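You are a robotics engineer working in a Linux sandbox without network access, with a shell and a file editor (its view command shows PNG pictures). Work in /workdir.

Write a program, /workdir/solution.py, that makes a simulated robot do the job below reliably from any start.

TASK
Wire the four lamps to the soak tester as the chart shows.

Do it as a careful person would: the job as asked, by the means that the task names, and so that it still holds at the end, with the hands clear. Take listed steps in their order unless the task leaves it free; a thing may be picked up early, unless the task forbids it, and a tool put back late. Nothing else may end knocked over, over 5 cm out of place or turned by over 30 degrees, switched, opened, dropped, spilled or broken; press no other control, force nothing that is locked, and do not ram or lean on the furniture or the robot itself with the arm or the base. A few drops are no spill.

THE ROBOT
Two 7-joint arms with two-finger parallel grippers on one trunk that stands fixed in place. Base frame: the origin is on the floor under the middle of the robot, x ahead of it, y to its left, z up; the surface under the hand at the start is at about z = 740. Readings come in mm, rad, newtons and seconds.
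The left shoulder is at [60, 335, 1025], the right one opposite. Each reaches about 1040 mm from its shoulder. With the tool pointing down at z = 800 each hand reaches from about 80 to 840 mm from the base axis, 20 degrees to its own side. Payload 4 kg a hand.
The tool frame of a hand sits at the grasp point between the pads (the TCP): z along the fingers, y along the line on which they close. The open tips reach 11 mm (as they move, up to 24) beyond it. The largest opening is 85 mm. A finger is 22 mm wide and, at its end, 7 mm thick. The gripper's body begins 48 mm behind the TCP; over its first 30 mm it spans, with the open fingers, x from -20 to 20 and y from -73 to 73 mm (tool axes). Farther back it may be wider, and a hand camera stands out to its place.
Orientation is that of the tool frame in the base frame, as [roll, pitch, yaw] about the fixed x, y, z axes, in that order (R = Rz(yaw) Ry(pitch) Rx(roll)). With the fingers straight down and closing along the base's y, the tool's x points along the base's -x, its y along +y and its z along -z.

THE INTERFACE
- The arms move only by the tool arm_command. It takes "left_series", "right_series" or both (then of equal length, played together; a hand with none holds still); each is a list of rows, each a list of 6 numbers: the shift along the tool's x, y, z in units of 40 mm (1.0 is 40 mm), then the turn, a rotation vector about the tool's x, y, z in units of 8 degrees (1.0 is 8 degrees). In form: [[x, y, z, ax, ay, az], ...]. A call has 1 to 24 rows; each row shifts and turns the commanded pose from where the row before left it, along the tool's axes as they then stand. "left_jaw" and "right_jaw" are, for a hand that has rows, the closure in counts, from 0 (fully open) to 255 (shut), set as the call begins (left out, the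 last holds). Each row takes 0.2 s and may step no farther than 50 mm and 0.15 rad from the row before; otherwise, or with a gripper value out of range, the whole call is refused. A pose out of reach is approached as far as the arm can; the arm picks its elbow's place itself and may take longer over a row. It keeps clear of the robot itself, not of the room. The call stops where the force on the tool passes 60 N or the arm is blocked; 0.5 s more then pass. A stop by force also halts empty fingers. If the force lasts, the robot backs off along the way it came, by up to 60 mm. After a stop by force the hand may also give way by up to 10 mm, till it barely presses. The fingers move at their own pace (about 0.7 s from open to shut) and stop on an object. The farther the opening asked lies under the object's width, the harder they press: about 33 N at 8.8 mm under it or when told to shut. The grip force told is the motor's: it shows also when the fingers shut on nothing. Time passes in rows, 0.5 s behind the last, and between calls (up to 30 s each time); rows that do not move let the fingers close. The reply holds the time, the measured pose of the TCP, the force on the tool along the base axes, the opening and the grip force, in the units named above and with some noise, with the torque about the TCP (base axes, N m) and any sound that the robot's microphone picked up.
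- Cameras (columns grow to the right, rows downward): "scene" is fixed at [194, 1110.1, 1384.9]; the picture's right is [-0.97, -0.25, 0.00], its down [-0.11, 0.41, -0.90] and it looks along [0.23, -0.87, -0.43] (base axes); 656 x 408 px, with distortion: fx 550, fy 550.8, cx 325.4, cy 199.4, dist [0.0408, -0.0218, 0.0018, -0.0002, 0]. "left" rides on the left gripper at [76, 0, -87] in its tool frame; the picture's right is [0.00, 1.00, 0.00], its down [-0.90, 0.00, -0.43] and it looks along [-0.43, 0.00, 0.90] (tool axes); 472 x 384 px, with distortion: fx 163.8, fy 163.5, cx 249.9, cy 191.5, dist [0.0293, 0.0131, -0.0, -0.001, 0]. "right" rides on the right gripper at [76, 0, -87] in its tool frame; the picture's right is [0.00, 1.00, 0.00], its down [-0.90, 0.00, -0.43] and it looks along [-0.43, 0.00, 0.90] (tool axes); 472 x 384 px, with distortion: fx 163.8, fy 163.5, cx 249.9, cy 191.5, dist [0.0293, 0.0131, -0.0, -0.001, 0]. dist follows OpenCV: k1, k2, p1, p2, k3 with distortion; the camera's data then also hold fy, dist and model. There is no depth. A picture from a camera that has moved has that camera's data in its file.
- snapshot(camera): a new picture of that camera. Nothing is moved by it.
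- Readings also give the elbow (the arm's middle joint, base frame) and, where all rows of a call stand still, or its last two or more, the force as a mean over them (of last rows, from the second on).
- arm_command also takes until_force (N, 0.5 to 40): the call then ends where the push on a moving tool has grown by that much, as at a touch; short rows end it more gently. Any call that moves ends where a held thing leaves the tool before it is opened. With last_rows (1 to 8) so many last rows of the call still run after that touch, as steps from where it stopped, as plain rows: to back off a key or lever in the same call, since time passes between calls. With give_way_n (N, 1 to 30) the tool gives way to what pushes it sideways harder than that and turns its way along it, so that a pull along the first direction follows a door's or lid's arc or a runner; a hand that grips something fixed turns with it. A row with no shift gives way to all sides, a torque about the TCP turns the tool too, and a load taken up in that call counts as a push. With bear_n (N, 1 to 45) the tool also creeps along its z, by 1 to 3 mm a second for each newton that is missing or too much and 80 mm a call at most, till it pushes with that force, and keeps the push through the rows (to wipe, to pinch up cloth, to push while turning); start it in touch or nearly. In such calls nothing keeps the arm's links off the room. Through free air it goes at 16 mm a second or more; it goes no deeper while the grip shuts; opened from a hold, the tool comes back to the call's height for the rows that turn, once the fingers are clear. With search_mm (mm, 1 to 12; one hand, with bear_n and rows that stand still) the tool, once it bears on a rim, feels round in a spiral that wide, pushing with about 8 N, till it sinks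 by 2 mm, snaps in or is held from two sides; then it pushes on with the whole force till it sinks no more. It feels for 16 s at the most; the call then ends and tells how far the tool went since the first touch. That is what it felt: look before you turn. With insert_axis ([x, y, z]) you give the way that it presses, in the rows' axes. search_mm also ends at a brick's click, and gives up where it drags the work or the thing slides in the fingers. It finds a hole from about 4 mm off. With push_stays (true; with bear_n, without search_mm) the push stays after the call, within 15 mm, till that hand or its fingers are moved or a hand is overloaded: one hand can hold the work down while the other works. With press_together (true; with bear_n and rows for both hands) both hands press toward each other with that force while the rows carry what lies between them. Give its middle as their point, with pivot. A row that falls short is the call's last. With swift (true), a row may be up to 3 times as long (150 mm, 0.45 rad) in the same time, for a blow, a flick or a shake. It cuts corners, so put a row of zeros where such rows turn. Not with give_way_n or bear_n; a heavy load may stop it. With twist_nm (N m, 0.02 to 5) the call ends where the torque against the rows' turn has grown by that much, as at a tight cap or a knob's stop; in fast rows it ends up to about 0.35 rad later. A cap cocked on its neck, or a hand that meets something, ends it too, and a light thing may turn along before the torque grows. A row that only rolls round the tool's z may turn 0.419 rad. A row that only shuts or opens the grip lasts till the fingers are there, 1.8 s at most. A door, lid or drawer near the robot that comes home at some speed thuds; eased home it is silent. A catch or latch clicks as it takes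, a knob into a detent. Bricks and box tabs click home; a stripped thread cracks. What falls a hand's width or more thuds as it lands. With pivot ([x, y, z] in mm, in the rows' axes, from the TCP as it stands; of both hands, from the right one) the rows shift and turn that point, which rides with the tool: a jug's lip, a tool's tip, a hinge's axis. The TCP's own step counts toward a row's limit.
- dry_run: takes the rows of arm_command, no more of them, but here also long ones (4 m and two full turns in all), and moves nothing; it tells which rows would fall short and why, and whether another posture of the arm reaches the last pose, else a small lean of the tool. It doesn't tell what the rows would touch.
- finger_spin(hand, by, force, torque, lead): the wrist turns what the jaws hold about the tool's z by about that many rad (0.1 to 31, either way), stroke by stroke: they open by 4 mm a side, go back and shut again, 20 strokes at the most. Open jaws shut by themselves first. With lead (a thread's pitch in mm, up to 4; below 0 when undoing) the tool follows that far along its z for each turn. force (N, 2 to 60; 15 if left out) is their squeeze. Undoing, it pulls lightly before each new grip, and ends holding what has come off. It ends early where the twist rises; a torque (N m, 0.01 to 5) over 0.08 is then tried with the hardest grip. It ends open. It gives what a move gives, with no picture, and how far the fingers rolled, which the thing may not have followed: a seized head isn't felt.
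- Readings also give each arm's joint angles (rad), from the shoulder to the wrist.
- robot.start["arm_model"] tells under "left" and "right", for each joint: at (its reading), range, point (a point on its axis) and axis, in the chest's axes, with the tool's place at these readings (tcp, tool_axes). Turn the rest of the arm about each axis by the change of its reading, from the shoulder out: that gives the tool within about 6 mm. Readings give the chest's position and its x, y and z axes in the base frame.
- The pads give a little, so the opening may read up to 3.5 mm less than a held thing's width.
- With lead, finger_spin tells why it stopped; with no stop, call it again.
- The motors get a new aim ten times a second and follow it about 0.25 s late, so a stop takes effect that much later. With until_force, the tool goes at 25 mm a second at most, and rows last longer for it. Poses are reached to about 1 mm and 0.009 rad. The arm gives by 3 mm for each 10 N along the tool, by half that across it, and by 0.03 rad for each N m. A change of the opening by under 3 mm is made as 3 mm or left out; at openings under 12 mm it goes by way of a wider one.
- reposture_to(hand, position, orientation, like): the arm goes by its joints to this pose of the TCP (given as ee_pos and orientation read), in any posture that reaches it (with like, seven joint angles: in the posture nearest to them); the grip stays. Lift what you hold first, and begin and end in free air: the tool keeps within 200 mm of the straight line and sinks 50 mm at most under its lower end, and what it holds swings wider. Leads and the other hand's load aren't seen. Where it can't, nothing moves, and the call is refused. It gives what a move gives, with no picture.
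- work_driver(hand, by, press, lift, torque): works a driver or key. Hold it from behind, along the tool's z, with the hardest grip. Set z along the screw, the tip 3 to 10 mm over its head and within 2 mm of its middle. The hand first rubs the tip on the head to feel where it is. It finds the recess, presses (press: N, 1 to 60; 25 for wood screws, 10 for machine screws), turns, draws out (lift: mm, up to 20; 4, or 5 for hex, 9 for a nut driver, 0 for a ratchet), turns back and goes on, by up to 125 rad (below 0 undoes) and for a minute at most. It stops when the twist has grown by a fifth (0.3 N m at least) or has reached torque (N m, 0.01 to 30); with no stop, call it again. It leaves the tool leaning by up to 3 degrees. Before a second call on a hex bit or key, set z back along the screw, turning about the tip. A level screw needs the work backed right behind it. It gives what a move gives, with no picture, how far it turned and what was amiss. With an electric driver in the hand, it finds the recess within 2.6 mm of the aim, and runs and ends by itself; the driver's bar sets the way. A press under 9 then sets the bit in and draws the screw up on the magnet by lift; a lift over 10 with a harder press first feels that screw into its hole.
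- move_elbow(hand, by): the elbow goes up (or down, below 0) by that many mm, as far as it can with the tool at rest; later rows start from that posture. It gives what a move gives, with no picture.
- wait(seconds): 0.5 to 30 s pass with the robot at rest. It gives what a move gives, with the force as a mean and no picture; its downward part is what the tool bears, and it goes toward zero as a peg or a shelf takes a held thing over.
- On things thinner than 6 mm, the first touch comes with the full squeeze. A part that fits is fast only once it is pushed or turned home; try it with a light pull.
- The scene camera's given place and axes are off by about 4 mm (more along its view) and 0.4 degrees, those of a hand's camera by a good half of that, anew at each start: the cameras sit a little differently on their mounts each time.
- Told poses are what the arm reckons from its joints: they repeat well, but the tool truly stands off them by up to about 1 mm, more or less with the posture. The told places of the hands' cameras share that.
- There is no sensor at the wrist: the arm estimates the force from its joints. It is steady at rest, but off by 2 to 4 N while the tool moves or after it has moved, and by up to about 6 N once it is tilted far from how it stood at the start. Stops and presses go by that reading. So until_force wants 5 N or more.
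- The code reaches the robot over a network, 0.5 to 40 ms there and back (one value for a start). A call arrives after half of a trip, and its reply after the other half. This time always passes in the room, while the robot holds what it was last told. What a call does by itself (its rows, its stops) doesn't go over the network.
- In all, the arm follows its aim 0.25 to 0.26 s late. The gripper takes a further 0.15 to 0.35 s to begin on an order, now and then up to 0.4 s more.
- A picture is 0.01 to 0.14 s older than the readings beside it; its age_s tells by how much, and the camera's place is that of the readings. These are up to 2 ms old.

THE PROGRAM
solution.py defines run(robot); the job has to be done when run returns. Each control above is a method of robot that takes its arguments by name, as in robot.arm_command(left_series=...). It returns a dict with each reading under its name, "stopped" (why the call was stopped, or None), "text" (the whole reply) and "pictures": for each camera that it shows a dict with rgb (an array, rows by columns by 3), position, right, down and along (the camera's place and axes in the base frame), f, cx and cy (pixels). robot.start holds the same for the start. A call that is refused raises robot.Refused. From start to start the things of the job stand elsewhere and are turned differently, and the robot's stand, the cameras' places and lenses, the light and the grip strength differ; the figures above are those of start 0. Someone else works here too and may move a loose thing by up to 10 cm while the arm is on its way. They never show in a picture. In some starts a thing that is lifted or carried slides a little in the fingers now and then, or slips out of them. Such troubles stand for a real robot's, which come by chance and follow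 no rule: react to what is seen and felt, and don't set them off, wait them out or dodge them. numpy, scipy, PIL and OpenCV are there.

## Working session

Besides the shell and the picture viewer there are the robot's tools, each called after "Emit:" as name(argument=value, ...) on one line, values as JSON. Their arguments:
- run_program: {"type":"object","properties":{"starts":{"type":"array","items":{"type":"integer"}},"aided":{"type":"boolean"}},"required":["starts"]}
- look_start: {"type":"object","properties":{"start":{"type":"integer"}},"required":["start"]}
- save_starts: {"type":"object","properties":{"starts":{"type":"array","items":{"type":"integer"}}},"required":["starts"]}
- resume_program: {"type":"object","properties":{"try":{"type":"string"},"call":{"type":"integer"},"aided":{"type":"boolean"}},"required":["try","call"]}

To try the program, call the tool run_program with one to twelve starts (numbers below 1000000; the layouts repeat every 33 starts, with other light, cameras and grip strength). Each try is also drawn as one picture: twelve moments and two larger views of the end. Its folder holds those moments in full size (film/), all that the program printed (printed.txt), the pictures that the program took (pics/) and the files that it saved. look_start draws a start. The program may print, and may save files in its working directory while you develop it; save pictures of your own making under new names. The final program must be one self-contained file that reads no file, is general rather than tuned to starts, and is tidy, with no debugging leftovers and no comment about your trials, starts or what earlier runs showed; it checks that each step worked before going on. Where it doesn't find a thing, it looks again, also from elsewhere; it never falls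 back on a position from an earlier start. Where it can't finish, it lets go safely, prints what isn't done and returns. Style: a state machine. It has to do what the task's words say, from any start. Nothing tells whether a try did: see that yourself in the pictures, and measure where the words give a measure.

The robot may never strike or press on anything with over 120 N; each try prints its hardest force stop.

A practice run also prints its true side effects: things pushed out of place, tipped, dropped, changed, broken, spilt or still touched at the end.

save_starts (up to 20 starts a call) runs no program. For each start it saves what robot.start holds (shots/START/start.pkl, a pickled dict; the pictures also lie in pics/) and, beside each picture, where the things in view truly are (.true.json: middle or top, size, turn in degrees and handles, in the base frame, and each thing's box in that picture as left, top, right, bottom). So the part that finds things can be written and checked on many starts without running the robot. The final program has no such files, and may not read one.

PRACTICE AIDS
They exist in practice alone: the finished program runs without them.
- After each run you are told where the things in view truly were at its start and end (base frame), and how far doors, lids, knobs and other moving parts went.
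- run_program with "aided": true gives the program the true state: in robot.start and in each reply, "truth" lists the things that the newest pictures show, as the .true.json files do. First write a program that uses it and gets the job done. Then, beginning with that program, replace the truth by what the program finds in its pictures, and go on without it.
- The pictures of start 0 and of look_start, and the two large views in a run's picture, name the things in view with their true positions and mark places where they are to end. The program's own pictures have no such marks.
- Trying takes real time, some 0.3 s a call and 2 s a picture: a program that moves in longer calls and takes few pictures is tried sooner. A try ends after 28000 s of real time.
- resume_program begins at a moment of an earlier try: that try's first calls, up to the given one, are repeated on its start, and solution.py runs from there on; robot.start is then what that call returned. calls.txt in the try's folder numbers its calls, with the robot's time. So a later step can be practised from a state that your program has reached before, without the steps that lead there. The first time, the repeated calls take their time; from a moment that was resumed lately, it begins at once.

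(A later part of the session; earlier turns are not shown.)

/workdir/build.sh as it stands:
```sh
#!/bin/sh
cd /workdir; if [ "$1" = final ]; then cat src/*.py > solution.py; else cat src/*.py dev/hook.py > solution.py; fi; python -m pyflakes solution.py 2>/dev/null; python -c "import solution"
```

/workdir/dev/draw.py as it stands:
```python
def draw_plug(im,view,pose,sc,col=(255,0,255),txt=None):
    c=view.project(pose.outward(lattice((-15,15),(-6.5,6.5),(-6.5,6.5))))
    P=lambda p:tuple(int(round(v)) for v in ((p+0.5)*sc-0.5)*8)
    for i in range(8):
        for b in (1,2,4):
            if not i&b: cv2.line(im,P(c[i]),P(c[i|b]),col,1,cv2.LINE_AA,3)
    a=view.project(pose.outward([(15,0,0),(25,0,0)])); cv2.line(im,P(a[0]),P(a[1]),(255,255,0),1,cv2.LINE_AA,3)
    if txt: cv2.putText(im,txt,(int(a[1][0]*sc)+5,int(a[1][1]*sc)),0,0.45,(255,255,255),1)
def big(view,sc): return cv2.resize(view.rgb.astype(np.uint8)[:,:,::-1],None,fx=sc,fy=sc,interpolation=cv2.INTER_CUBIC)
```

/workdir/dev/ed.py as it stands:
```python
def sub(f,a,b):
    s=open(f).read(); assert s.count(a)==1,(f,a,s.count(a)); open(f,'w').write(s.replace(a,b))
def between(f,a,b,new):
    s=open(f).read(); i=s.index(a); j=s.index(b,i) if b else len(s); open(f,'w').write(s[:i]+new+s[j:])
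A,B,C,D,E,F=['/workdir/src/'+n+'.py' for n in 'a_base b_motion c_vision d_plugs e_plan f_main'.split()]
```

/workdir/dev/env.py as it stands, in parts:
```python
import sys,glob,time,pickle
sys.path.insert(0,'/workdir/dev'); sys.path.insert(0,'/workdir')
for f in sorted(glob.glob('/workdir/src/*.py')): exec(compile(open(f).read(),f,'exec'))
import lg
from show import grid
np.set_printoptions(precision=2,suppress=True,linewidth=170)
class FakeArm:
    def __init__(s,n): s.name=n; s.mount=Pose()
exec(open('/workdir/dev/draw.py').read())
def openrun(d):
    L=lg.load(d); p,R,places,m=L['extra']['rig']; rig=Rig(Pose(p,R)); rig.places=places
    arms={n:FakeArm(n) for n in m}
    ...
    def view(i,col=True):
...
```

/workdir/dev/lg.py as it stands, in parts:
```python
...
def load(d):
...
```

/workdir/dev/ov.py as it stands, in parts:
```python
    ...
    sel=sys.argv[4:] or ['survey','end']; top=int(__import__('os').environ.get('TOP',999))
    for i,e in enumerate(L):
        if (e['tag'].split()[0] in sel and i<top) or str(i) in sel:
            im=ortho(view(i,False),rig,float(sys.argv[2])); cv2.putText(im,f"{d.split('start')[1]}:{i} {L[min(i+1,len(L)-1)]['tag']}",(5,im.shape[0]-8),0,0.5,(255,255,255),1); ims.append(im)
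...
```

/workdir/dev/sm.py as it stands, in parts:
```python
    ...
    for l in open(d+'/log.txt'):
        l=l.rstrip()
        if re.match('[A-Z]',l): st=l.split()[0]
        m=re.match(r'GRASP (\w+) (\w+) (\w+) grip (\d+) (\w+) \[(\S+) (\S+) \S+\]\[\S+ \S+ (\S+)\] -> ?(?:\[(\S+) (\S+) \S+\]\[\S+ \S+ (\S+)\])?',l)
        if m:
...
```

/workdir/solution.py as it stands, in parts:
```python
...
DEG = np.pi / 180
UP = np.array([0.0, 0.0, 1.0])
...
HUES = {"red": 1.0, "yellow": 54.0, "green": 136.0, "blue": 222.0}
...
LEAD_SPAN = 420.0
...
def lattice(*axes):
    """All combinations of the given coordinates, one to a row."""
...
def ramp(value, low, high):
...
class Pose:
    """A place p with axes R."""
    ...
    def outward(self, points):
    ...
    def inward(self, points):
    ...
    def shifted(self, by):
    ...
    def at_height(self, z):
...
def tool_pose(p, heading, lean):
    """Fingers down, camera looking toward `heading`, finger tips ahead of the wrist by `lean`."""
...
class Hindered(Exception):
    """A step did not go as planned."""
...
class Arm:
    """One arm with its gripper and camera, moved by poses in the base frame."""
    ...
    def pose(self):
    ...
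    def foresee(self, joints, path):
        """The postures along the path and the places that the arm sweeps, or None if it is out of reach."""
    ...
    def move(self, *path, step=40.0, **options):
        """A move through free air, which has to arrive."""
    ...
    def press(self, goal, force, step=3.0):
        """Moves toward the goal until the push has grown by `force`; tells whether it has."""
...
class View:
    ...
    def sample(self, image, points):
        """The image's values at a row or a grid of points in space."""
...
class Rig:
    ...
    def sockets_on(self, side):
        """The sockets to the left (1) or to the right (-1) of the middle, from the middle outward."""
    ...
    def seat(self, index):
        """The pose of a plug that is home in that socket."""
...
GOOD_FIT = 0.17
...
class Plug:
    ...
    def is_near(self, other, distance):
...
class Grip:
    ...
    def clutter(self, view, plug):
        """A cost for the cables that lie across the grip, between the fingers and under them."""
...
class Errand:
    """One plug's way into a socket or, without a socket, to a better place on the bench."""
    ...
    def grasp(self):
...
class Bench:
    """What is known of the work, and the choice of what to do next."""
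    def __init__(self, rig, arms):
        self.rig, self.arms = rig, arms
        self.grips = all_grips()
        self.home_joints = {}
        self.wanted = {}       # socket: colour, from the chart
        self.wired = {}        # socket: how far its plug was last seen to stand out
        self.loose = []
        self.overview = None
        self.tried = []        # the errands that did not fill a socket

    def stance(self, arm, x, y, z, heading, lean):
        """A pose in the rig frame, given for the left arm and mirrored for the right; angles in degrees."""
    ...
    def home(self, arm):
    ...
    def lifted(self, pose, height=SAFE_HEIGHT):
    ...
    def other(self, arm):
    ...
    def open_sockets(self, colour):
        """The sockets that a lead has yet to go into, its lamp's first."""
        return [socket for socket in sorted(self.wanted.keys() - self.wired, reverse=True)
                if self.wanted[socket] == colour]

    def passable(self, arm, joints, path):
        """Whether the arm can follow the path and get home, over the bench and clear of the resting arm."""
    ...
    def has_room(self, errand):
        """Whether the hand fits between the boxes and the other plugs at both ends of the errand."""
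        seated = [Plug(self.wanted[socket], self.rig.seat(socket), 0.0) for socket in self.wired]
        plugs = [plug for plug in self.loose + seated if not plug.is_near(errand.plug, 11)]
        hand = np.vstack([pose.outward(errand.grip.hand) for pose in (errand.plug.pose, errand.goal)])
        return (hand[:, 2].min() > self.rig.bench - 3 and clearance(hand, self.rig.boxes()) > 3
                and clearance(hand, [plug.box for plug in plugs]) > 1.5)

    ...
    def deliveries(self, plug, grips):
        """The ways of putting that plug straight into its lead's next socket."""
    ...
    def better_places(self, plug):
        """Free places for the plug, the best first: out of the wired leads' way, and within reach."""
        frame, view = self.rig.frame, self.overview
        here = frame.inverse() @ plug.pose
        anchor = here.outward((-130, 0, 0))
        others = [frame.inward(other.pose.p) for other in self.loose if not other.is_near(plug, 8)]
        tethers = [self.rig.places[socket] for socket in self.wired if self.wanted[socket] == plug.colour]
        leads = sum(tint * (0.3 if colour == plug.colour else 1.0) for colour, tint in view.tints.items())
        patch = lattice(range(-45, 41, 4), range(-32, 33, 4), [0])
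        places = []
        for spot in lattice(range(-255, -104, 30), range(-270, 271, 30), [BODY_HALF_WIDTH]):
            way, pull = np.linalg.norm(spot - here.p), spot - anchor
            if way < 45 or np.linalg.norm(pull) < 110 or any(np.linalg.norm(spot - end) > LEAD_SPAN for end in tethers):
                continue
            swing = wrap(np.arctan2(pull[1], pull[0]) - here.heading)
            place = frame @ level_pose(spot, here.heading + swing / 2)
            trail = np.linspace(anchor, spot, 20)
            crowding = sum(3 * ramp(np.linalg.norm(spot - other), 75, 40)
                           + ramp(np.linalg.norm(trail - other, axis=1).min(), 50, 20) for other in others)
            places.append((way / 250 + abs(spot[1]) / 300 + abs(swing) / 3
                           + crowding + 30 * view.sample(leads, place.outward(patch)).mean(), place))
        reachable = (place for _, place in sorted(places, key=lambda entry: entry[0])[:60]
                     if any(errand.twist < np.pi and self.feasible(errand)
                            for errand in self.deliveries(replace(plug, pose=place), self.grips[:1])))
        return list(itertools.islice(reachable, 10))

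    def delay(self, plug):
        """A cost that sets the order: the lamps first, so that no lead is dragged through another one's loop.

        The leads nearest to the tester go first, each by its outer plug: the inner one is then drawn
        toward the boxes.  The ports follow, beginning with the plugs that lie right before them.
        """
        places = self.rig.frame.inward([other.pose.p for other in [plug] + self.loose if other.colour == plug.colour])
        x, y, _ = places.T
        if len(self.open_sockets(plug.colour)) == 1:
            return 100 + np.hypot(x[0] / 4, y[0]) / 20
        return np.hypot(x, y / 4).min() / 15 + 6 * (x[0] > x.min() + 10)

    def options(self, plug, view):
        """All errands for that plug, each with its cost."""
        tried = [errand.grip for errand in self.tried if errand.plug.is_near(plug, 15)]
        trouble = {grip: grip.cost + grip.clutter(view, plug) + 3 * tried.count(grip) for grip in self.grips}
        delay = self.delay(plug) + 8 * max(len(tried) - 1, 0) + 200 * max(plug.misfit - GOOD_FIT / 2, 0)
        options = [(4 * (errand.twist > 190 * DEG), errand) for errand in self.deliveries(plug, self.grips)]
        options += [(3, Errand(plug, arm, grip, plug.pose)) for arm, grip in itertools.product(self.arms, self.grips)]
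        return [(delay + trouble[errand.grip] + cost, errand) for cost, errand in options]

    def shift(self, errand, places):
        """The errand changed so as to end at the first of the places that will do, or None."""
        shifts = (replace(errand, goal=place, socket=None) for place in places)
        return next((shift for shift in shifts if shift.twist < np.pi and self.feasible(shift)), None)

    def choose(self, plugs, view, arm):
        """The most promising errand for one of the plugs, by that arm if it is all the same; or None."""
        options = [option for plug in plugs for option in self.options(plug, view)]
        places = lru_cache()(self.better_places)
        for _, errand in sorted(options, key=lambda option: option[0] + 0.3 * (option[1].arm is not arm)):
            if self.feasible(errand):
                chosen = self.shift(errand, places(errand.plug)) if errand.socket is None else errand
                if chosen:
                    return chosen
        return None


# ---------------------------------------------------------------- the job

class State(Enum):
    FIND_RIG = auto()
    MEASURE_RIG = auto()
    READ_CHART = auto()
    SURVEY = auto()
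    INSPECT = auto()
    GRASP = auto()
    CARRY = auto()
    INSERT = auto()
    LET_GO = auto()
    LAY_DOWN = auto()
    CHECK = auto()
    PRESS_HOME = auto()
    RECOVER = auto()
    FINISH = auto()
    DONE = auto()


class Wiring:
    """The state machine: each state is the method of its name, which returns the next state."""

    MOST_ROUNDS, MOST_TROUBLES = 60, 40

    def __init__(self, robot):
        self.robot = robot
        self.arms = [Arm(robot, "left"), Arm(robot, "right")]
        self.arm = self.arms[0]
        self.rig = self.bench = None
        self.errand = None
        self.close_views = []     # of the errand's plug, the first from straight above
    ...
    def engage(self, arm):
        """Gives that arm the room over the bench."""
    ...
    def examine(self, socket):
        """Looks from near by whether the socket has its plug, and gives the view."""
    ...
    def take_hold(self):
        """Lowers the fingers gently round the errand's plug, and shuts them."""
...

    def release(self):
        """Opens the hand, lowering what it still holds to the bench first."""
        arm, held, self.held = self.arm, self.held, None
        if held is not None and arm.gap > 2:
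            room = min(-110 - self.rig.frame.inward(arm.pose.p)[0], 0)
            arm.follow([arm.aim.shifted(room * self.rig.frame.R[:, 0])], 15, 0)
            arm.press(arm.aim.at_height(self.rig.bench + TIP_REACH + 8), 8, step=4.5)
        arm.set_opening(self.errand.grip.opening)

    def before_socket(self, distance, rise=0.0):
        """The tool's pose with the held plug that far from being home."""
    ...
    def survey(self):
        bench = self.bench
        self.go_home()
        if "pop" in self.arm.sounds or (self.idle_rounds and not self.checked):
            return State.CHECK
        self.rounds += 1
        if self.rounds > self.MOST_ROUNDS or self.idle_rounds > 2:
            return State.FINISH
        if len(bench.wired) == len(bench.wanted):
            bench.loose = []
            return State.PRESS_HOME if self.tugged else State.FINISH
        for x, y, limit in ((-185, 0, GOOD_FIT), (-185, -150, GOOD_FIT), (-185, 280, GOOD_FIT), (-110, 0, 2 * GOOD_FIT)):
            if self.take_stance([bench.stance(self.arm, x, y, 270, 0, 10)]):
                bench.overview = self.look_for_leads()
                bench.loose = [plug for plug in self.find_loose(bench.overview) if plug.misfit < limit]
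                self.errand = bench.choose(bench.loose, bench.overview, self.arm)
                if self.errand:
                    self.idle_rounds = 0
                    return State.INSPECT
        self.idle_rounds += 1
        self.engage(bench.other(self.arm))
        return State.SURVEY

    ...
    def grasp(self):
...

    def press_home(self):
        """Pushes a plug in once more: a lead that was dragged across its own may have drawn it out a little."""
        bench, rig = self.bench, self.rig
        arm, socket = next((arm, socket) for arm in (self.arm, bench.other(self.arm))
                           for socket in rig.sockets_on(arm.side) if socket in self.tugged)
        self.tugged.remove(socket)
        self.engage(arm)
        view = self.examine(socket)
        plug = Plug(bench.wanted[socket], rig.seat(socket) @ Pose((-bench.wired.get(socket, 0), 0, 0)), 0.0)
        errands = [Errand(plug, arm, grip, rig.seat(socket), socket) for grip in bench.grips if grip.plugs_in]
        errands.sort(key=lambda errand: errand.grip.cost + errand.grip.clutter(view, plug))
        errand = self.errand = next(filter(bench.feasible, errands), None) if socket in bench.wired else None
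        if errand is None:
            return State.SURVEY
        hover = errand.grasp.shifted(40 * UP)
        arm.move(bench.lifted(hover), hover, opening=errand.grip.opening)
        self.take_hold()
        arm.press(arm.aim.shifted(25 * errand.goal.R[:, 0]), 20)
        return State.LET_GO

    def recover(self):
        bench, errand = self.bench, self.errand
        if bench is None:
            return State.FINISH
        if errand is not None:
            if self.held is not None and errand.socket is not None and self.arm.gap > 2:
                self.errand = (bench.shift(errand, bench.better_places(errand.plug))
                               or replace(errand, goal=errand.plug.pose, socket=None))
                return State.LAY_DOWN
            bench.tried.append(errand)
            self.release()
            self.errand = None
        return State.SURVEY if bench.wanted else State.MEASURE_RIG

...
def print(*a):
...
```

```bash
cd /workdir && python - <<'E'
exec(open('dev/ed.py').read())
sub(E,'''        """The sockets that a lead has yet to go into, its lamp's first."""
        return [socket for socket in sorted(self.wanted.keys() - self.wired, reverse=True)
                if self.wanted[socket] == colour]
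''','''        """The sockets that a lead has yet to go into, its port first."""
        return [socket for socket in sorted(self.wanted.keys() - self.wired) if self.wanted[socket] == colour]

    def anchors(self):
        """The wired sockets whose leads are still loose at the other end."""
        return [socket for socket in self.wired if self.open_sockets(self.wanted[socket])]

    def seated(self, socket):
        return Plug(self.wanted[socket], self.rig.seat(socket) @ Pose((-self.wired[socket], 0, 0)), 0.0)
''')
sub(E,'''        seated = [Plug(self.wanted[socket], self.rig.seat(socket), 0.0) for socket in self.wired]
        plugs = [plug for plug in self.loose + seated if not plug.is_near(errand.plug, 11)]
''','''        plugs = [plug for plug in [*self.loose, *map(self.seated, self.wired)] if not plug.is_near(errand.plug, 11)]
''')
sub(E,"        self.tried = []        # the errands that did not fill a socket\n","        self.tried = []        # the errands that did not fill a socket\n        self.drawn_out = []    # the colours of the leads that were drawn out and laid anew\n")
sub(E,"abs(swing) / 3\n","abs(swing) / 3 + 2 * ramp(spot[0], -220, -120)\n")
between(E,"    def delay(self, plug):","    def shift(self",'''    def options(self, plug, view):
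        """The errands for that plug that are worth a try, each with its cost."""
        tried = [errand.grip for errand in self.tried if errand.plug.is_near(plug, 15)]
        doubt = 2 * len(tried) + 100 * max(plug.misfit - GOOD_FIT / 2, 0)
        trouble = {grip: doubt + grip.cost + grip.clutter(view, plug) + 2 * tried.count(grip) for grip in self.grips}
        # A lead that is in at one end can be drawn out by that end, so its other plug need not be dug for.
        anchored = len(self.open_sockets(plug.colour)) == 1
        limit = 5 + 4 * self.drawn_out.count(plug.colour) if anchored else 25
        grips = [grip for grip in self.grips if trouble[grip] < limit]
        # Wired leads come to lie over the loose plugs, first of all before the tester.  So the nearest plugs
        # go first, and every lead gets one end in before any gets the second.
        x, y, _ = self.rig.frame.inward(plug.pose.p)
        early = 60 * (anchored and any(len(self.open_sockets(colour)) == 2 for colour in HUES))
        in_the_way = x > -130 and abs(y) < 140
        options = [(early + 4 * (errand.twist > 190 * DEG), errand) for errand in self.deliveries(plug, grips)]
        options += [(3 + early * (not in_the_way), Errand(plug, arm, grip, plug.pose))
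                    for arm, grip in itertools.product(self.arms, grips)]
        return [(np.hypot(x, y / 4) / 6 + trouble[errand.grip] + cost, errand) for cost, errand in options]

''')
sub(E,'''                if chosen:
                    return chosen
        return None
''','''                if chosen:
                    return chosen
        return None

    def retaking(self, socket, view, arm):
        """The best way for that arm to take the plug in that socket, or None."""
        plug = self.seated(socket)
        errands = [Errand(plug, arm, grip, self.rig.seat(socket), socket) for grip in self.grips
                   if grip.plugs_in and grip.tool.R[1, 1] > 0]
        errands.sort(key=lambda errand: errand.grip.cost + errand.grip.clutter(view, plug))
        return next(filter(self.feasible, errands), None)

    def hoist(self, socket, arm):
        """A way to lift a socket's plug till its lead hangs free, lay the lead out sideways, and come back; or None."""
        view, frame, colour = self.overview, self.rig.frame, self.wanted[socket]
        near = self.rig.places[socket] - (90, 0, 0)
        leads = sum(tint for name, tint in view.tints.items() if name != colour)
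        others = [frame.inward(plug.pose.p) for plug in self.loose if plug.colour != colour]

        def crowding(spot):
            trail = np.linspace(near * (1, 1, 0), spot, 20)
            return (abs(spot[0] + 200) / 100 - min(abs(spot[1]), 340) / 100
                    + 50 * view.sample(leads, frame.outward(spot + lattice(*[range(-60, 61, 4)] * 2, [0]))).mean()
                    + sum(ramp(np.linalg.norm(trail - other, axis=1).min(), 50, 20) for other in others))

        spots = [np.array([x, near[1] + side * np.sqrt(span ** 2 - x ** 2), 0])
                 for x, span, side in itertools.product(range(-240, -119, 40), (LEAD_SPAN, LEAD_SPAN - 70), (1, -1))]
        for spot in sorted((spot for spot in spots if abs(spot[1]) < 440), key=crowding):
            path = [frame @ tool_pose(near + share * (spot - near), 0, (height - 80) / 6.5 * DEG).at_height(height)
                    for share, height in ((0, 150), (0.4, 450), (1, 680), (1, 540), (0.5, 440), (0.15, 280), (0, 150))]
            if self.passable(arm, self.home_joints[arm], path):
                return path
        return None
''')
sub(F,"    PRESS_HOME = auto()\n","    DRAW_OUT = auto()\n    PRESS_HOME = auto()\n")
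sub(F,'''        self.idle_rounds += 1
        self.engage(bench.other(self.arm))
''','''        if bench.anchors() and len(bench.drawn_out) < self.MOST_DRAWS:
            return State.DRAW_OUT
        self.idle_rounds += 1
        self.engage(bench.other(self.arm))
''')
sub(F,"MOST_ROUNDS, MOST_TROUBLES = 60, 40","MOST_ROUNDS, MOST_TROUBLES, MOST_DRAWS = 80, 40, 16")
between(F,"    def press_home(self):","    def recover(self):",'''    def draw_out(self):
        """Frees a plug that is buried or out of sight, by lifting its whole lead at the other end."""
        bench = self.bench
        socket = min(bench.anchors(), key=lambda socket: bench.drawn_out.count(bench.wanted[socket]))
        bench.drawn_out.append(bench.wanted[socket])
        toward = self.rig.places[bench.open_sockets(bench.wanted[socket])[0]][1]
        for arm in sorted(self.arms, key=lambda arm: -arm.side * toward):
            path = bench.hoist(socket, arm)
            if path and self.retake(socket, arm):
                del bench.wired[socket]
                self.checked, self.tugged = False, set(bench.wired)
                arm.move(self.before_socket(45), step=8)
                arm.sounds = ""
                arm.move(*path, self.before_socket(30), step=25)
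                return State.INSERT
        raise Hindered(f"the {bench.wanted[socket]} lead could not be drawn out")

    def press_home(self):
        """Pushes a plug in once more: a lead that was dragged across its own may have drawn it out a little."""
        arm, socket = next((arm, socket) for arm in (self.arm, self.bench.other(self.arm))
                           for socket in self.rig.sockets_on(arm.side) if socket in self.tugged)
        self.tugged.remove(socket)
        if not self.retake(socket, arm):
            return State.SURVEY
        arm.press(self.before_socket(-25), 20)
        return State.LET_GO

''')
sub(F,'''    def release(self):''','''    def retake(self, socket, arm):
        """Takes hold of the plug in that socket; tells whether it is there and can be got at."""
        self.engage(arm)
        view = self.examine(socket)
        self.errand = self.bench.retaking(socket, view, arm) if socket in self.bench.wired else None
        if self.errand:
            hover = self.errand.grasp.shifted(40 * UP)
            arm.move(self.bench.lifted(hover), hover, opening=self.errand.grip.opening)
            self.take_hold()
        return self.errand is not None

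    def release(self):''')
E
./build.sh; sed -i 's/limit = 5 + 4 \* self.drawn_out/limit = -1 + 10 * self.drawn_out/; s/return State.PRESS_HOME if self.tugged else State.FINISH/return State.FINISH/' solution.py
python - <<'E'
exec(open('/workdir/dev/env.py').read())
for st,run in ((26,'runs/017_start26'),(6,'runs/017_start6'),(5,'runs/017_start5')):
    L,rig,view,fa=openrun(run)
    class R: start=pickle.load(open(f'shots/{st}/start.pkl','rb'))
    arms=[Arm(R,'left'),Arm(R,'right')]; b=Bench(rig,arms)
    b.wanted={0:'red',1:'blue',2:'yellow',3:'green',4:'blue',5:'green',6:'red',7:'yellow'}
    for a in arms: b.home_joints[a]=a.foresee(a.joints,[b.home(a)])[0][-1]
    b.overview=view(9)
    t=time.time()
    print(st,[[ (lambda p: p and rig.frame.inward(p[2].p)[:2].round().tolist())(b.hoist(s,a)) for a in arms] for s in range(8)],round(time.time()-t,1))
E
```

```text
26 [[[-240.0, 420.0], None], [[-200.0, 394.0], [-240.0, -230.0]], [[-240.0, 320.0], [-120.0, -427.0]], [[-240.0, -330.0], [-160.0, -386.0]], [[-120.0, -73.0], None], [[-200.0, -164.0], None], [[-120.0, 197.0], [-240.0, 50.0]], [None, [-200.0, -43.0]]] 1.0
6 [[[-240.0, 420.0], [-200.0, -294.0]], [[-240.0, 370.0], [-200.0, -344.0]], [[-240.0, 320.0], [-200.0, -394.0]], [[-240.0, 270.0], [-240.0, -330.0]], [[-240.0, 75.0], None], [[-200.0, -164.0], [-200.0, -164.0]], [[-200.0, 165.0], [-200.0, 165.0]], [None, [-240.0, 15.0]]] 0.8
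5 [[[-200.0, 362.0], [-240.0, 330.0]], [[-160.0, 413.0], [-200.0, -344.0]], [[-120.0, 304.0], [-120.0, 304.0]], [[-120.0, 327.0], [-240.0, -420.0]], [[-160.0, -58.0], None], [[-240.0, -139.0], [-240.0, -139.0]], [None, [-240.0, 140.0]], [None, [-200.0, 39.0]]] 0.7
```

Emit:
run_program(starts=[6], aided=true)

```text
start 6: the program ran to its end; ended at 593 s after 361 calls; force stops 0; side effects: none; picture: runs/018_start6/film.png
truly, at the start (base frame, mm): red lead middle [425.0, 354.0, 742.0]; red plug middle [402.0, 197.0, 746.0], turned -85.0 degrees; red plug middle [452.0, 197.0, 746.0], turned -162.0 degrees; blue lead middle [494.0, -270.0, 742.0]; blue plug middle [480.0, -112.0, 746.0], turned -110.0 degrees; blue plug middle [530.0, -116.0, 746.0], turned -146.0 degrees; yellow lead middle [449.0, 249.0, 744.0]; yellow plug middle [483.0, 90.0, 746.0], turned 116.0 degrees; yellow plug middle [524.0, 119.0, 746.0], turned 80.0 degrees; green lead middle [348.0, -151.0, 742.0]; green plug middle [393.0, 1.0, 746.0], turned -64.0 degrees; green plug middle [438.0, -21.0, 746.0], turned -40.0 degrees
truly, at the end (base frame, mm): red lead middle [423.0, -75.0, 758.0]; red plug middle [561.0, -225.0, 781.0], turned 20.0 degrees; red plug middle [562.0, 55.0, 781.0], turned -163.0 degrees; blue lead middle [430.0, 160.0, 757.0]; blue plug middle [561.0, 5.0, 781.0], turned 14.0 degrees; blue plug middle [562.0, 310.0, 782.0], turned 174.0 degrees; yellow lead middle [445.0, -158.0, 764.0]; yellow plug middle [562.0, -350.0, 782.0], turned 148.0 degrees; yellow plug middle [562.0, -45.0, 782.0], turned -2.0 degrees; green lead middle [431.0, 16.0, 777.0]; green plug middle [562.0, 185.0, 782.0], turned -90.0 degrees; green plug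 middle [562.0, -95.0, 782.0], turned 137.0 degrees
wired 8 rounds 14 t 593.0
```

```bash
cd /workdir && python - <<'E'
exec(open('dev/ed.py').read())
sub('dev/sm.py',"        m=re.match(r'GRASP","        if l.startswith('DRAW_OUT'): print(cur); cur='DRAW'\n        m=re.match(r'GRASP")
# overview: only the first picture of each survey, and only if something was moved since
sub('dev/ov.py',"if (e['tag'].split()[0] in sel and i<top) or str(i) in sel:","moved=moved or e['tag'].split()[0] in('grasp','insert','read_chart','end','tug')\n        if (e['tag'].split()[0] in sel and LOW<=i<top and moved) or str(i) in sel:\n            moved=False")
sub('dev/ov.py',"    for i,e in enumerate(L):","    moved=True; LOW=int(__import__('os').environ.get('LOW',0))\n    for i,e in enumerate(L):")
sub('dev/ov.py',"yh=420","yh=470")
E
python dev/sm.py runs/018_start6 | cut -c1-200; python dev/ov.py runs/018_start6 2.6 3; grep -m1 -A14 "^DRAW_OUT" runs/018_start6/log.txt | cut -c1-150
```

```text
== runs/018_start6

y>2 R1 (-53,139,-55) #34/p12 :snap
b>N R8 (-47,-95,87)->(-255,0,109) #55/p18
b>1 L0 (-100,-60,38) #73/p22 :snap
r>0 R3 (-124,218,-89) #100/p28 :snap
g>3 L3 (-139,-0,64) #125/p34 :snap
DRAW DRA:pop :snap
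y>7 R0 (-196,-418,-78) #178/p47 :snap
DRAW DRA:pop :snap
b>4 L0 (-183,417,87) #236/p62 :snap
DRAW DRA:pop :snap
r>6 R0 (-241,-288,-98) #290/p75 :snap
DRAW DRA:pop :snap
g>5 L0 (-176,215,82) #344/p88 :snap !! wired 8 rounds 14 t 593.0
DRAW_OUT
  #148 t245 l 5  p[-185.4 70.9 270.0] F[2 1 2] g23.1 
  #149 t248 l 12  p[-177.1 510.3 259.4] F[0 1 0] g22.9 
  #150 t252 r 14  p[-184.9 -69.8 271.2] F[1 -1 -2] g23.1 
  #151 t254 r 6  p[-50.6 -25.0 149.9] F[1 0 -1] g22.9 
  #152 pic 41 right
   fit yellow 0.023 d[-0.3 0.5 0.0][0.0 0.0 0.0] truth [0.6 -0.3 0.4] tilt 90
  #153 t255 r 4 t_jaw=186 p[-23.6 -24.9 102.7] F[-0 0 -0] g23.1 
  #154 t257 r 9 force=8 p[-23.3 -25.0 62.3] F[-0 1 -1] g22.9 
  #155 t258 r 1 t_jaw=255 p[-23.4 -24.8 62.2] F[0 2 -2] g13.2 
  #156 t260 r 7  p[-67.4 -24.8 62.6] F[1 0 -1] g13.2 heard: pop
  #157 t266 r 24  p[-162.6 -268.5 548.4] F[0 1 -2] g12.8 
  #158 t271 r 24  p[-140.8 -196.1 421.4] F[0 3 -3] g12.8 
  #159 t276 r 19  p[-52.8 -25.4 61.9] F[0 1 -1] g12.8 
INSERT
```

View /workdir/view/a.png

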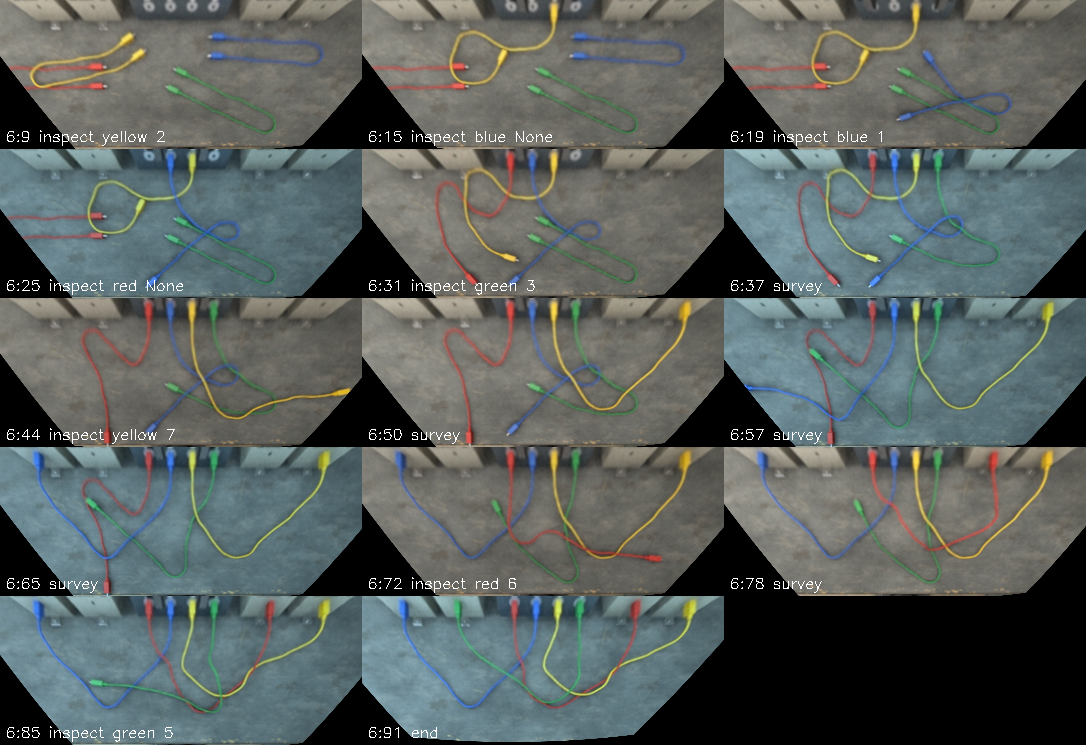

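```bash
cd /workdir && python - <<'E'
exec(open('dev/ed.py').read())
between(E,"    def options(self, plug, view):","    def shift(self",'''    def delay(self, plug):
        """A cost that sets the order of the plugs.

        Wired leads come to lie over the loose plugs, most of all before the tester.  So the nearest
        go first, and every lead gets one end in before any gets the second.
        """
        pair = self.rig.frame.inward([other.pose.p for other in [plug, *self.loose] if other.colour == plug.colour])
        distances = np.hypot(pair[:, 0], pair[:, 1] / 4)
        return distances.min() / 8 + distances[0] / 25 + 100 * (len(self.open_sockets(plug.colour)) == 1)

    def options(self, plug, view):
        """The errands for that plug that are worth a try, each with its cost."""
        tried = [errand.grip for errand in self.tried if errand.plug.is_near(plug, 15)]
        doubt = 2 * len(tried) + 100 * max(plug.misfit - GOOD_FIT / 2, 0)
        trouble = {grip: doubt + grip.cost + grip.clutter(view, plug) + 2 * tried.count(grip) for grip in self.grips}
        options = [(trouble[errand.grip] + 3.5 * (errand.twist > 190 * DEG), errand)
                   for errand in self.deliveries(plug, self.grips)]
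        options += [(trouble[grip] + 3, Errand(plug, arm, grip, plug.pose))
                    for arm, grip in itertools.product(self.arms, self.grips)]
        # A lead that is in at one end can be drawn out by that end, so its other plug need not be dug for.
        limit = 5 + 3 * self.drawn_out.count(plug.colour) if len(self.open_sockets(plug.colour)) == 1 else 30
        delay = self.delay(plug)
        return [(delay + cost, errand) for cost, errand in options if cost < limit]

''')
sub(E," + 2 * ramp(spot[0], -220, -120)\n"," + abs(spot[0] + 195) / 100\n")
sub(F,'''        toward = self.rig.places[bench.open_sockets(bench.wanted[socket])[0]][1]
        for arm in sorted(self.arms, key=lambda arm: -arm.side * toward):
''','''        wanting = bench.open_sockets(bench.wanted[socket])[0]
        self.engage(self.arm if wanting in self.rig.sockets_on(self.arm.side) else bench.other(self.arm))
        self.examine(wanting)
        if wanting in bench.wired:
            self.tugged.add(wanting)
            return State.SURVEY
        for arm in (self.arm, bench.other(self.arm)):
''')
sub(F,'''                self.errand = (bench.shift(errand, bench.better_places(errand.plug))
                               or replace(errand, goal=errand.plug.pose, socket=None))
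                return State.LAY_DOWN
''','''                self.errand = bench.shift(errand, bench.better_places(errand.plug)) or errand
                if self.errand.socket is None:
                    return State.LAY_DOWN
''')
E
cat > build.sh <<'E'
#!/bin/sh
cd /workdir; if [ "$1" = final ]; then cat src/*.py > solution.py; else cat src/*.py dev/hook.py > solution.py; fi
if [ "$1" = quick ]; then sed -i 's/return State.PRESS_HOME if self.tugged else State.FINISH/return State.FINISH/' solution.py; fi
python -m pyflakes solution.py 2>/dev/null; python -c "import solution"
E
./build.sh quick
```

```text
(no output)
```

Emit:
run_program(starts=[5,7,13,16,19,23,25,26], aided=true)

```text
start 5: the program ran to its end; ended at 354 s after 220 calls; force stops 0; side effects: none; picture: runs/019_start5/film.png
truly, at the start (base frame, mm): red lead middle [471.0, 269.0, 742.0]; red plug middle [426.0, 117.0, 746.0], turned -122.0 degrees; red plug middle [475.0, 110.0, 746.0], turned -174.0 degrees; blue lead middle [507.0, -403.0, 744.0]; blue plug middle [535.0, -247.0, 747.0], turned -111.0 degrees; blue plug middle [586.0, -265.0, 746.0], turned 103.0 degrees; yellow lead middle [570.0, 104.0, 742.0]; yellow plug middle [489.0, -21.0, 746.0], turned 35.0 degrees; yellow plug middle [528.0, -52.0, 746.0], turned 50.0 degrees; green lead middle [492.0, -302.0, 743.0]; green plug middle [390.0, -181.0, 746.0], turned 28.0 degrees; green plug middle [433.0, -154.0, 746.0], turned 42.0 degrees
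truly, at the end (base frame, mm): red lead middle [523.0, -133.0, 757.0]; red plug middle [662.0, -275.0, 782.0], turned 10.0 degrees; red plug middle [662.0, 5.0, 782.0], turned 127.0 degrees; blue lead middle [528.0, 107.0, 755.0]; blue plug middle [662.0, 260.0, 782.0], turned 173.0 degrees; blue plug middle [662.0, -45.0, 782.0], turned 11.0 degrees; yellow lead middle [528.0, -252.0, 756.0]; yellow plug middle [662.0, -400.0, 782.0], turned -148.0 degrees; yellow plug middle [662.0, -95.0, 782.0], turned 113.0 degrees; green lead middle [541.0, -9.0, 756.0]; green plug middle [662.0, -145.0, 782.0], turned -90.0 degrees; green plug middle [662.0, 135.0, 782.0], turned 4.0 degrees
wired 8 rounds 9 t 354.1

start 7: the program ran to its end; ended at 883 s after 514 calls; force stops 0; side effects: none; picture: runs/019_start7/film.png
truly, at the start (base frame, mm): red lead middle [430.0, 450.0, 742.0]; red plug middle [437.0, 291.0, 746.0], turned -103.0 degrees; red plug middle [486.0, 301.0, 746.0], turned -155.0 degrees; blue lead middle [512.0, -52.0, 743.0]; blue plug middle [589.0, 77.0, 746.0], turned -65.0 degrees; blue plug middle [637.0, 58.0, 746.0], turned -8.0 degrees; yellow lead middle [560.0, 244.0, 742.0]; yellow plug middle [471.0, 113.0, 746.0], turned -179.0 degrees; yellow plug middle [516.0, 92.0, 746.0], turned -45.0 degrees; green lead middle [499.0, -204.0, 743.0]; green plug middle [402.0, -78.0, 747.0], turned -56.0 degrees; green plug middle [449.0, -52.0, 746.0], turned -33.0 degrees
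truly, at the end (base frame, mm): red lead middle [525.0, 11.0, 755.0]; red plug middle [662.0, -125.0, 782.0], turned -149.0 degrees; red plug middle [662.0, 155.0, 782.0], turned 130.0 degrees; blue lead middle [526.0, 259.0, 756.0]; blue plug middle [662.0, 410.0, 782.0], turned 24.0 degrees; blue plug middle [661.0, 105.0, 781.0], turned -18.0 degrees; yellow lead middle [528.0, -100.0, 755.0]; yellow plug middle [662.0, -250.0, 782.0], turned -173.0 degrees; yellow plug middle [662.0, 55.0, 782.0], turned 110.0 degrees; green lead middle [546.0, 142.0, 765.0]; green plug middle [662.0, 285.0, 782.0], turned -90.0 degrees; green plug middle [661.0, 5.0, 781.0], turned 17.0 degrees
wired 8 rounds 29 t 882.8

start 13: the program ran to its end; ended at 413 s after 256 calls; force stops 0; side effects: none; picture: runs/019_start13/film.png
truly, at the start (base frame, mm): red lead middle [345.0, 308.0, 742.0]; red plug middle [367.0, 151.0, 746.0], turned -109.0 degrees; red plug middle [415.0, 166.0, 746.0], turned -149.0 degrees; blue lead middle [386.0, -210.0, 744.0]; blue plug middle [456.0, -64.0, 746.0], turned -112.0 degrees; blue plug middle [493.0, -99.0, 746.0], turned 3.0 degrees; yellow lead middle [464.0, 319.0, 742.0]; yellow plug middle [475.0, 161.0, 746.0], turned -141.0 degrees; yellow plug middle [523.0, 172.0, 746.0], turned -7.0 degrees; green lead middle [365.0, -189.0, 743.0]; green plug middle [324.0, -37.0, 746.0], turned 87.0 degrees; green plug middle [372.0, -30.0, 746.0], turned -106.0 degrees
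truly, at the end (base frame, mm): red lead middle [472.0, -38.0, 758.0]; red plug middle [612.0, -175.0, 782.0], turned 170.0 degrees; red plug middle [612.0, 105.0, 782.0], turned 131.0 degrees; blue lead middle [506.0, 167.0, 764.0]; blue plug middle [612.0, 360.0, 782.0], turned 30.0 degrees; blue plug middle [611.0, 55.0, 783.0], turned -176.0 degrees; yellow lead middle [507.0, -113.0, 770.0]; yellow plug middle [611.0, 6.0, 782.0], turned -44.0 degrees; yellow plug middle [612.0, -300.0, 781.0], turned 179.0 degrees; green lead middle [486.0, 90.0, 761.0]; green plug middle [612.0, 235.0, 782.0], turned 90.0 degrees; green plug middle [612.0, -45.0, 782.0], turned -29.0 degrees
wired 8 rounds 10 t 413.0

start 16: the program ran to its end; ended at 821 s after 508 calls; force stops 0; side effects: none; picture: runs/019_start16/film.png
truly, at the start (base frame, mm): red lead middle [235.0, 129.0, 732.0]; red plug middle [279.0, -22.0, 746.0], turned -126.0 degrees; red plug middle [324.0, 0.0, 746.0], turned -153.0 degrees; blue lead middle [380.0, -223.0, 743.0]; blue plug middle [447.0, -79.0, 746.0], turned -28.0 degrees; blue plug middle [487.0, -108.0, 746.0], turned 52.0 degrees; yellow lead middle [481.0, 198.0, 742.0]; yellow plug middle [415.0, 64.0, 746.0], turned 38.0 degrees; yellow plug middle [458.0, 38.0, 746.0], turned 57.0 degrees; green lead middle [365.0, -331.0, 744.0]; green plug middle [283.0, -190.0, 747.0], turned -71.0 degrees; green plug middle [336.0, -179.0, 747.0], turned -60.0 degrees
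truly, at the end (base frame, mm): red lead middle [454.0, -92.0, 765.0]; red plug middle [561.0, 5.0, 782.0], turned -25.0 degrees; red plug middle [562.0, -275.0, 782.0], turned 102.0 degrees; blue lead middle [435.0, 94.0, 769.0]; blue plug middle [562.0, 260.0, 782.0], turned -74.0 degrees; blue plug middle [562.0, -45.0, 782.0], turned 28.0 degrees; yellow lead middle [510.0, -208.0, 779.0]; yellow plug middle [561.0, -399.0, 782.0], turned -96.0 degrees; yellow plug middle [562.0, -95.0, 782.0], turned -91.0 degrees; green lead middle [454.0, -23.0, 763.0]; green plug middle [562.0, -145.0, 782.0], turned 129.0 degrees; green plug middle [562.0, 135.0, 782.0], turned 90.0 degrees
wired 8 rounds 24 t 821.2

start 19: the program ran to its end; ended at 1504 s after 946 calls; force stops 0; side effects: none; picture: runs/019_start19/film.png
truly, at the start (base frame, mm): red lead middle [425.0, 304.0, 742.0]; red plug middle [335.0, 173.0, 746.0], turned -140.0 degrees; red plug middle [380.0, 151.0, 746.0], turned 168.0 degrees; blue lead middle [494.0, -232.0, 744.0]; blue plug middle [568.0, -91.0, 747.0], turned -125.0 degrees; blue plug middle [609.0, -123.0, 747.0], turned -127.0 degrees; yellow lead middle [501.0, 274.0, 742.0]; yellow plug middle [455.0, 122.0, 746.0], turned -162.0 degrees; yellow plug middle [504.0, 115.0, 746.0], turned -28.0 degrees; green lead middle [519.0, -112.0, 743.0]; green plug middle [463.0, 37.0, 746.0], turned 171.0 degrees; green plug middle [512.0, 47.0, 746.0], turned -164.0 degrees
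truly, at the end (base frame, mm): red lead middle [488.0, -19.0, 760.0]; red plug middle [611.0, -175.0, 782.0], turned 174.0 degrees; red plug middle [612.0, 105.0, 781.0], turned -154.0 degrees; blue lead middle [546.0, 141.0, 779.0]; blue plug middle [611.0, 54.0, 782.0], turned 94.0 degrees; blue plug middle [609.0, 359.0, 782.0], turned -14.0 degrees; yellow lead middle [535.0, -106.0, 779.0]; yellow plug middle [612.0, 5.0, 782.0], turned -45.0 degrees; yellow plug middle [611.0, -299.0, 782.0], turned 54.0 degrees; green lead middle [540.0, 39.0, 778.0]; green plug middle [612.0, -45.0, 782.0], turned -90.0 degrees; green plug middle [611.0, 234.0, 782.0], turned 30.0 degrees
wired 8 rounds 43 t 1504.4

start 23: the program ran to its end; ended at 615 s after 386 calls; force stops 0; side effects: none; picture: runs/019_start23/film.png
truly, at the start (base frame, mm): red lead middle [379.0, 126.0, 742.0]; red plug middle [387.0, -33.0, 746.0], turned -102.0 degrees; red plug middle [436.0, -23.0, 746.0], turned -155.0 degrees; blue lead middle [518.0, -292.0, 742.0]; blue plug middle [489.0, -147.0, 746.0], turned 139.0 degrees; blue plug middle [536.0, -131.0, 746.0], turned 107.0 degrees; yellow lead middle [516.0, 251.0, 742.0]; yellow plug middle [461.0, 115.0, 746.0], turned 30.0 degrees; yellow plug middle [504.0, 89.0, 746.0], turned 60.0 degrees; green lead middle [312.0, -191.0, 742.0]; green plug middle [272.0, -37.0, 746.0], turned -33.0 degrees; green plug middle [322.0, -32.0, 746.0], turned -9.0 degrees
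truly, at the end (base frame, mm): red lead middle [446.0, -78.0, 785.0]; red plug middle [562.0, 55.0, 782.0], turned 152.0 degrees; red plug middle [561.0, -225.0, 781.0], turned -163.0 degrees; blue lead middle [454.0, 156.0, 759.0]; blue plug middle [562.0, 5.0, 782.0], turned -9.0 degrees; blue plug middle [562.0, 310.0, 782.0], turned 24.0 degrees; yellow lead middle [454.0, -172.0, 764.0]; yellow plug middle [562.0, -45.0, 782.0], turned 34.0 degrees; yellow plug middle [560.0, -349.0, 782.0], turned -101.0 degrees; green lead middle [450.0, 7.0, 771.0]; green plug middle [561.0, -95.0, 782.0], turned -100.0 degrees; green plug middle [562.0, 185.0, 782.0], turned 4.0 degrees
wired 8 rounds 14 t 615.4

start 25: the program ran to its end; ended at 558 s after 329 calls; force stops 0; side effects: none; picture: runs/019_start25/film.png
truly, at the start (base frame, mm): red lead middle [436.0, 282.0, 742.0]; red plug middle [421.0, 124.0, 746.0], turned -111.0 degrees; red plug middle [471.0, 128.0, 746.0], turned -163.0 degrees; blue lead middle [521.0, -84.0, 744.0]; blue plug middle [462.0, 60.0, 746.0], turned 101.0 degrees; blue plug middle [510.0, 71.0, 746.0], turned 115.0 degrees; yellow lead middle [527.0, 336.0, 742.0]; yellow plug middle [528.0, 178.0, 746.0], turned -145.0 degrees; yellow plug middle [578.0, 186.0, 746.0], turned -11.0 degrees; green lead middle [466.0, -189.0, 742.0]; green plug middle [495.0, -33.0, 746.0], turned 67.0 degrees; green plug middle [542.0, -50.0, 746.0], turned -49.0 degrees
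truly, at the end (base frame, mm): red lead middle [541.0, 17.0, 766.0]; red plug middle [662.0, 155.0, 782.0], turned -2.0 degrees; red plug middle [662.0, -125.0, 782.0], turned 156.0 degrees; blue lead middle [538.0, 226.0, 769.0]; blue plug middle [662.0, 410.0, 782.0], turned -124.0 degrees; blue plug middle [662.0, 105.0, 782.0], turned -13.0 degrees; yellow lead middle [542.0, -88.0, 773.0]; yellow plug middle [662.0, -250.0, 782.0], turned -16.0 degrees; yellow plug middle [662.0, 55.0, 782.0], turned 151.0 degrees; green lead middle [523.0, 145.0, 755.0]; green plug middle [662.0, 285.0, 782.0], turned 72.0 degrees; green plug middle [662.0, 5.0, 782.0], turned 29.0 degrees
wired 8 rounds 14 t 558.3

start 26: the program ran to its end; ended at 491 s after 296 calls; force stops 0; side effects: none; picture: runs/019_start26/film.png
truly, at the start (base frame, mm): red lead middle [542.0, 290.0, 744.0]; red plug middle [448.0, 161.0, 746.0], turned 98.0 degrees; red plug middle [493.0, 139.0, 746.0], turned 47.0 degrees; blue lead middle [687.0, -200.0, 780.0]; blue plug middle [600.0, -87.0, 746.0], turned 19.0 degrees; blue plug middle [643.0, -61.0, 746.0], turned 126.0 degrees; yellow lead middle [490.0, 291.0, 743.0]; yellow plug middle [545.0, 146.0, 747.0], turned -61.0 degrees; yellow plug middle [599.0, 169.0, 746.0], turned 140.0 degrees; green lead middle [563.0, -188.0, 742.0]; green plug middle [499.0, -43.0, 746.0], turned -12.0 degrees; green plug middle [547.0, -30.0, 746.0], turned 4.0 degrees
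truly, at the end (base frame, mm): red lead middle [605.0, 2.0, 776.0]; red plug middle [712.0, -125.0, 782.0], turned -28.0 degrees; red plug middle [712.0, 155.0, 782.0], turned -115.0 degrees; blue lead middle [590.0, 225.0, 757.0]; blue plug middle [712.0, 410.0, 782.0], turned 90.0 degrees; blue plug middle [711.0, 104.0, 782.0], turned 73.0 degrees; yellow lead middle [585.0, -67.0, 759.0]; yellow plug middle [710.0, -249.0, 782.0], turned -18.0 degrees; yellow plug middle [712.0, 55.0, 782.0], turned 42.0 degrees; green lead middle [573.0, 146.0, 757.0]; green plug middle [712.0, 285.0, 782.0], turned 78.0 degrees; green plug middle [712.0, 5.0, 782.0], turned -39.0 degrees
wired 8 rounds 12 t 491.1
```

```bash
cd /workdir; python - <<'E'
exec(open('dev/ed.py').read())
sub('dev/sm.py',"l=l.rstrip()","l=l.rstrip()\n        if l.startswith('!!'): l=re.sub(r'the \\w+ arm did not arrive: (stopped in row \\d+ \\(\\w+ hand\\): )?|; the comm.*|( on| beside)? the \\w+ plug','',l)")
E
python dev/sm.py runs/019_start{7,19} | cut -c1-190; python dev/ov.py runs/019_start7 2.8 3
```

```text
== runs/019_start7

b>1 L1 (-40,-22,48) #37/p12 :snap
y>2 R0 (-160,12,-115) #61/p18 :snap
r>0 L10 (-190,221,-79) #86/p24 :snap
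g>3 L3 (-228,-134,114) #109/p30 !! GRASP: the fingers met something
g>3 L3 (-224,-129,101) #121/p34 !! GRASP: the fingers met something
g>3 L13 (-221,-137,-77) #135/p38 !! GRASP: the fingers met something
g>3 L3 (-222,-128,93) #147/p42 !! GRASP: the fingers met something
g>N L7 (-221,-136,-77)->(-225,-240,-81) #160/p46 !! GRASP: the fingers met something
g>3 L13 (-220,-136,-77) #175/p50 !! GRASP: the fingers met something
g>N L7 (-220,-136,-74)->(-225,-240,-78) #188/p54 !! GRASP: the fingers met something
y>7 R0 (-208,32,-102) #205/p58 :snap !! INSPECT: is not where it was seen
r>6 L10 (-304,178,-138) #237/p66 :snap !! INSPECT: is not where it was seen !! INSPECT: there is no way to take++
b>4 L3 (-96,-7,39) #310/p91 !! GRASP: the fingers shut to 2 mm !! INSPECT: there is no way to take !! INSPECT: is not where it was seen+++
DRAW DRA:pop :snap
g>3 L4 (-141,41,122) #411/p124 T[3.5 -0.6 0.3]91 T[2.2 -0.3 1.5]96 :snap
b>4 L0 (-187,436,77) #444/p133 :snap
DRAW DRA:pop :snap
g>5 L10 (-228,-300,-104) #496/p147 :snap !! wired 8 rounds 29 t 882.8
== runs/019_start19

b>1 L0 (-58,-121,56) #37/p12 :snap
g>3 L0 (-113,17,102) #58/p18 :snap
y>2 R0 (-122,85,-98) #83/p24 :snap
r>0 R0 (-247,121,-115) #105/p30 :snap
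g>5 L0 (-165,11,91) #130/p36 :snap
y>7 R0 (-268,46,-134) #156/p42 :snap
r>6 R0 (-292,143,-112) #179/p48 :snap
DRAW DRA:pop DRA:thud :snap
DRAW DRA:pop :snap !! INSPECT: there is no way to take
DRAW DRA:pop DRA:pop T[1.6 -0.3 -0.1]96 :snap
b>4 L0 (-168,244,167) #331/p91 T[1.0 -0.5 -0.3]95 :snap
DRAW DRA:pop !! DRAW_OUT: the arm was blocked
g>3 R0 (-217,212,-14) #379/p103 !! GRASP: the fingers shut to 18 mm
g>3 R1 (-217,212,-13) #392/p107 !! GRASP: the fingers shut to 18 mm
g>3 R2 (-217,214,-13) #405/p111 !! GRASP: the fingers shut to 18 mm
g>3 R4 (-217,215,-12) #418/p115 !! GRASP: the fingers shut to 18 mm
g>3 R3 (-216,216,-12) #431/p119 T[-1.6 0.3 -1.7]95 T[-5.8 0.5 -0.7]100 !! INSERT: has slid in the fingers
g>3 R0 (-206,154,-54) #458/p126 :snap
DRAW DRA:pop DRA:pop, pop :snap !! INSPECT: is not where it was seen+++
y>2 L3 (-223,69,152) #562/p156 T[1.7 0.2 -0.1]98 T[-1.1 0.4 -0.4]98 T[-5.8 0.4 0.6]105 !! INSERT: did not go into port C
g>5 L0 (-168,164,-11) #596/p163 :snap
DRAW DRA:pop :snap !! INSPECT: is not where it was seen+
DRAW DRA:pop :snap
y>2 R3 (-143,54,-18) #705/p195 !! GRASP: is not where it was seen
DRAW DRA:pop T[1.3 -0.2 -0.1]95 :snap
y>2 L3 (-134,52,-9) #752/p209 !! GRASP: is not where it was seen !! INSPECT: is not where it was seen+ !! INSPECT: there is no way to take
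b>1 R4 (-194,40,-28) #802/p227 T[2.9 -0.5 1.2]91 :snap
y>N L8 (-75,61,105)->(-165,-150,160) #832/p235 !! GRASP: the fingers shut to 4 mm
DRAW DRA:pop T[0.8 -0.5 -1.1]101 T[-0.6 0.5 -1.1]102 T[-3.4 -0.5 0.4]114 !! INSERT: did not go into lamp 4
y>2 R0 (-101,-332,-4) #887/p248 :snap
y>7 R13 (-97,53,96) #909/p254 T[16.9 -0.3 1.5]152 !! INSERT: has slid in the fingers
y>7 R0 (-129,-156,-120) #929/p259 :snap !! wired 8 rounds 43 t 1504.4
```

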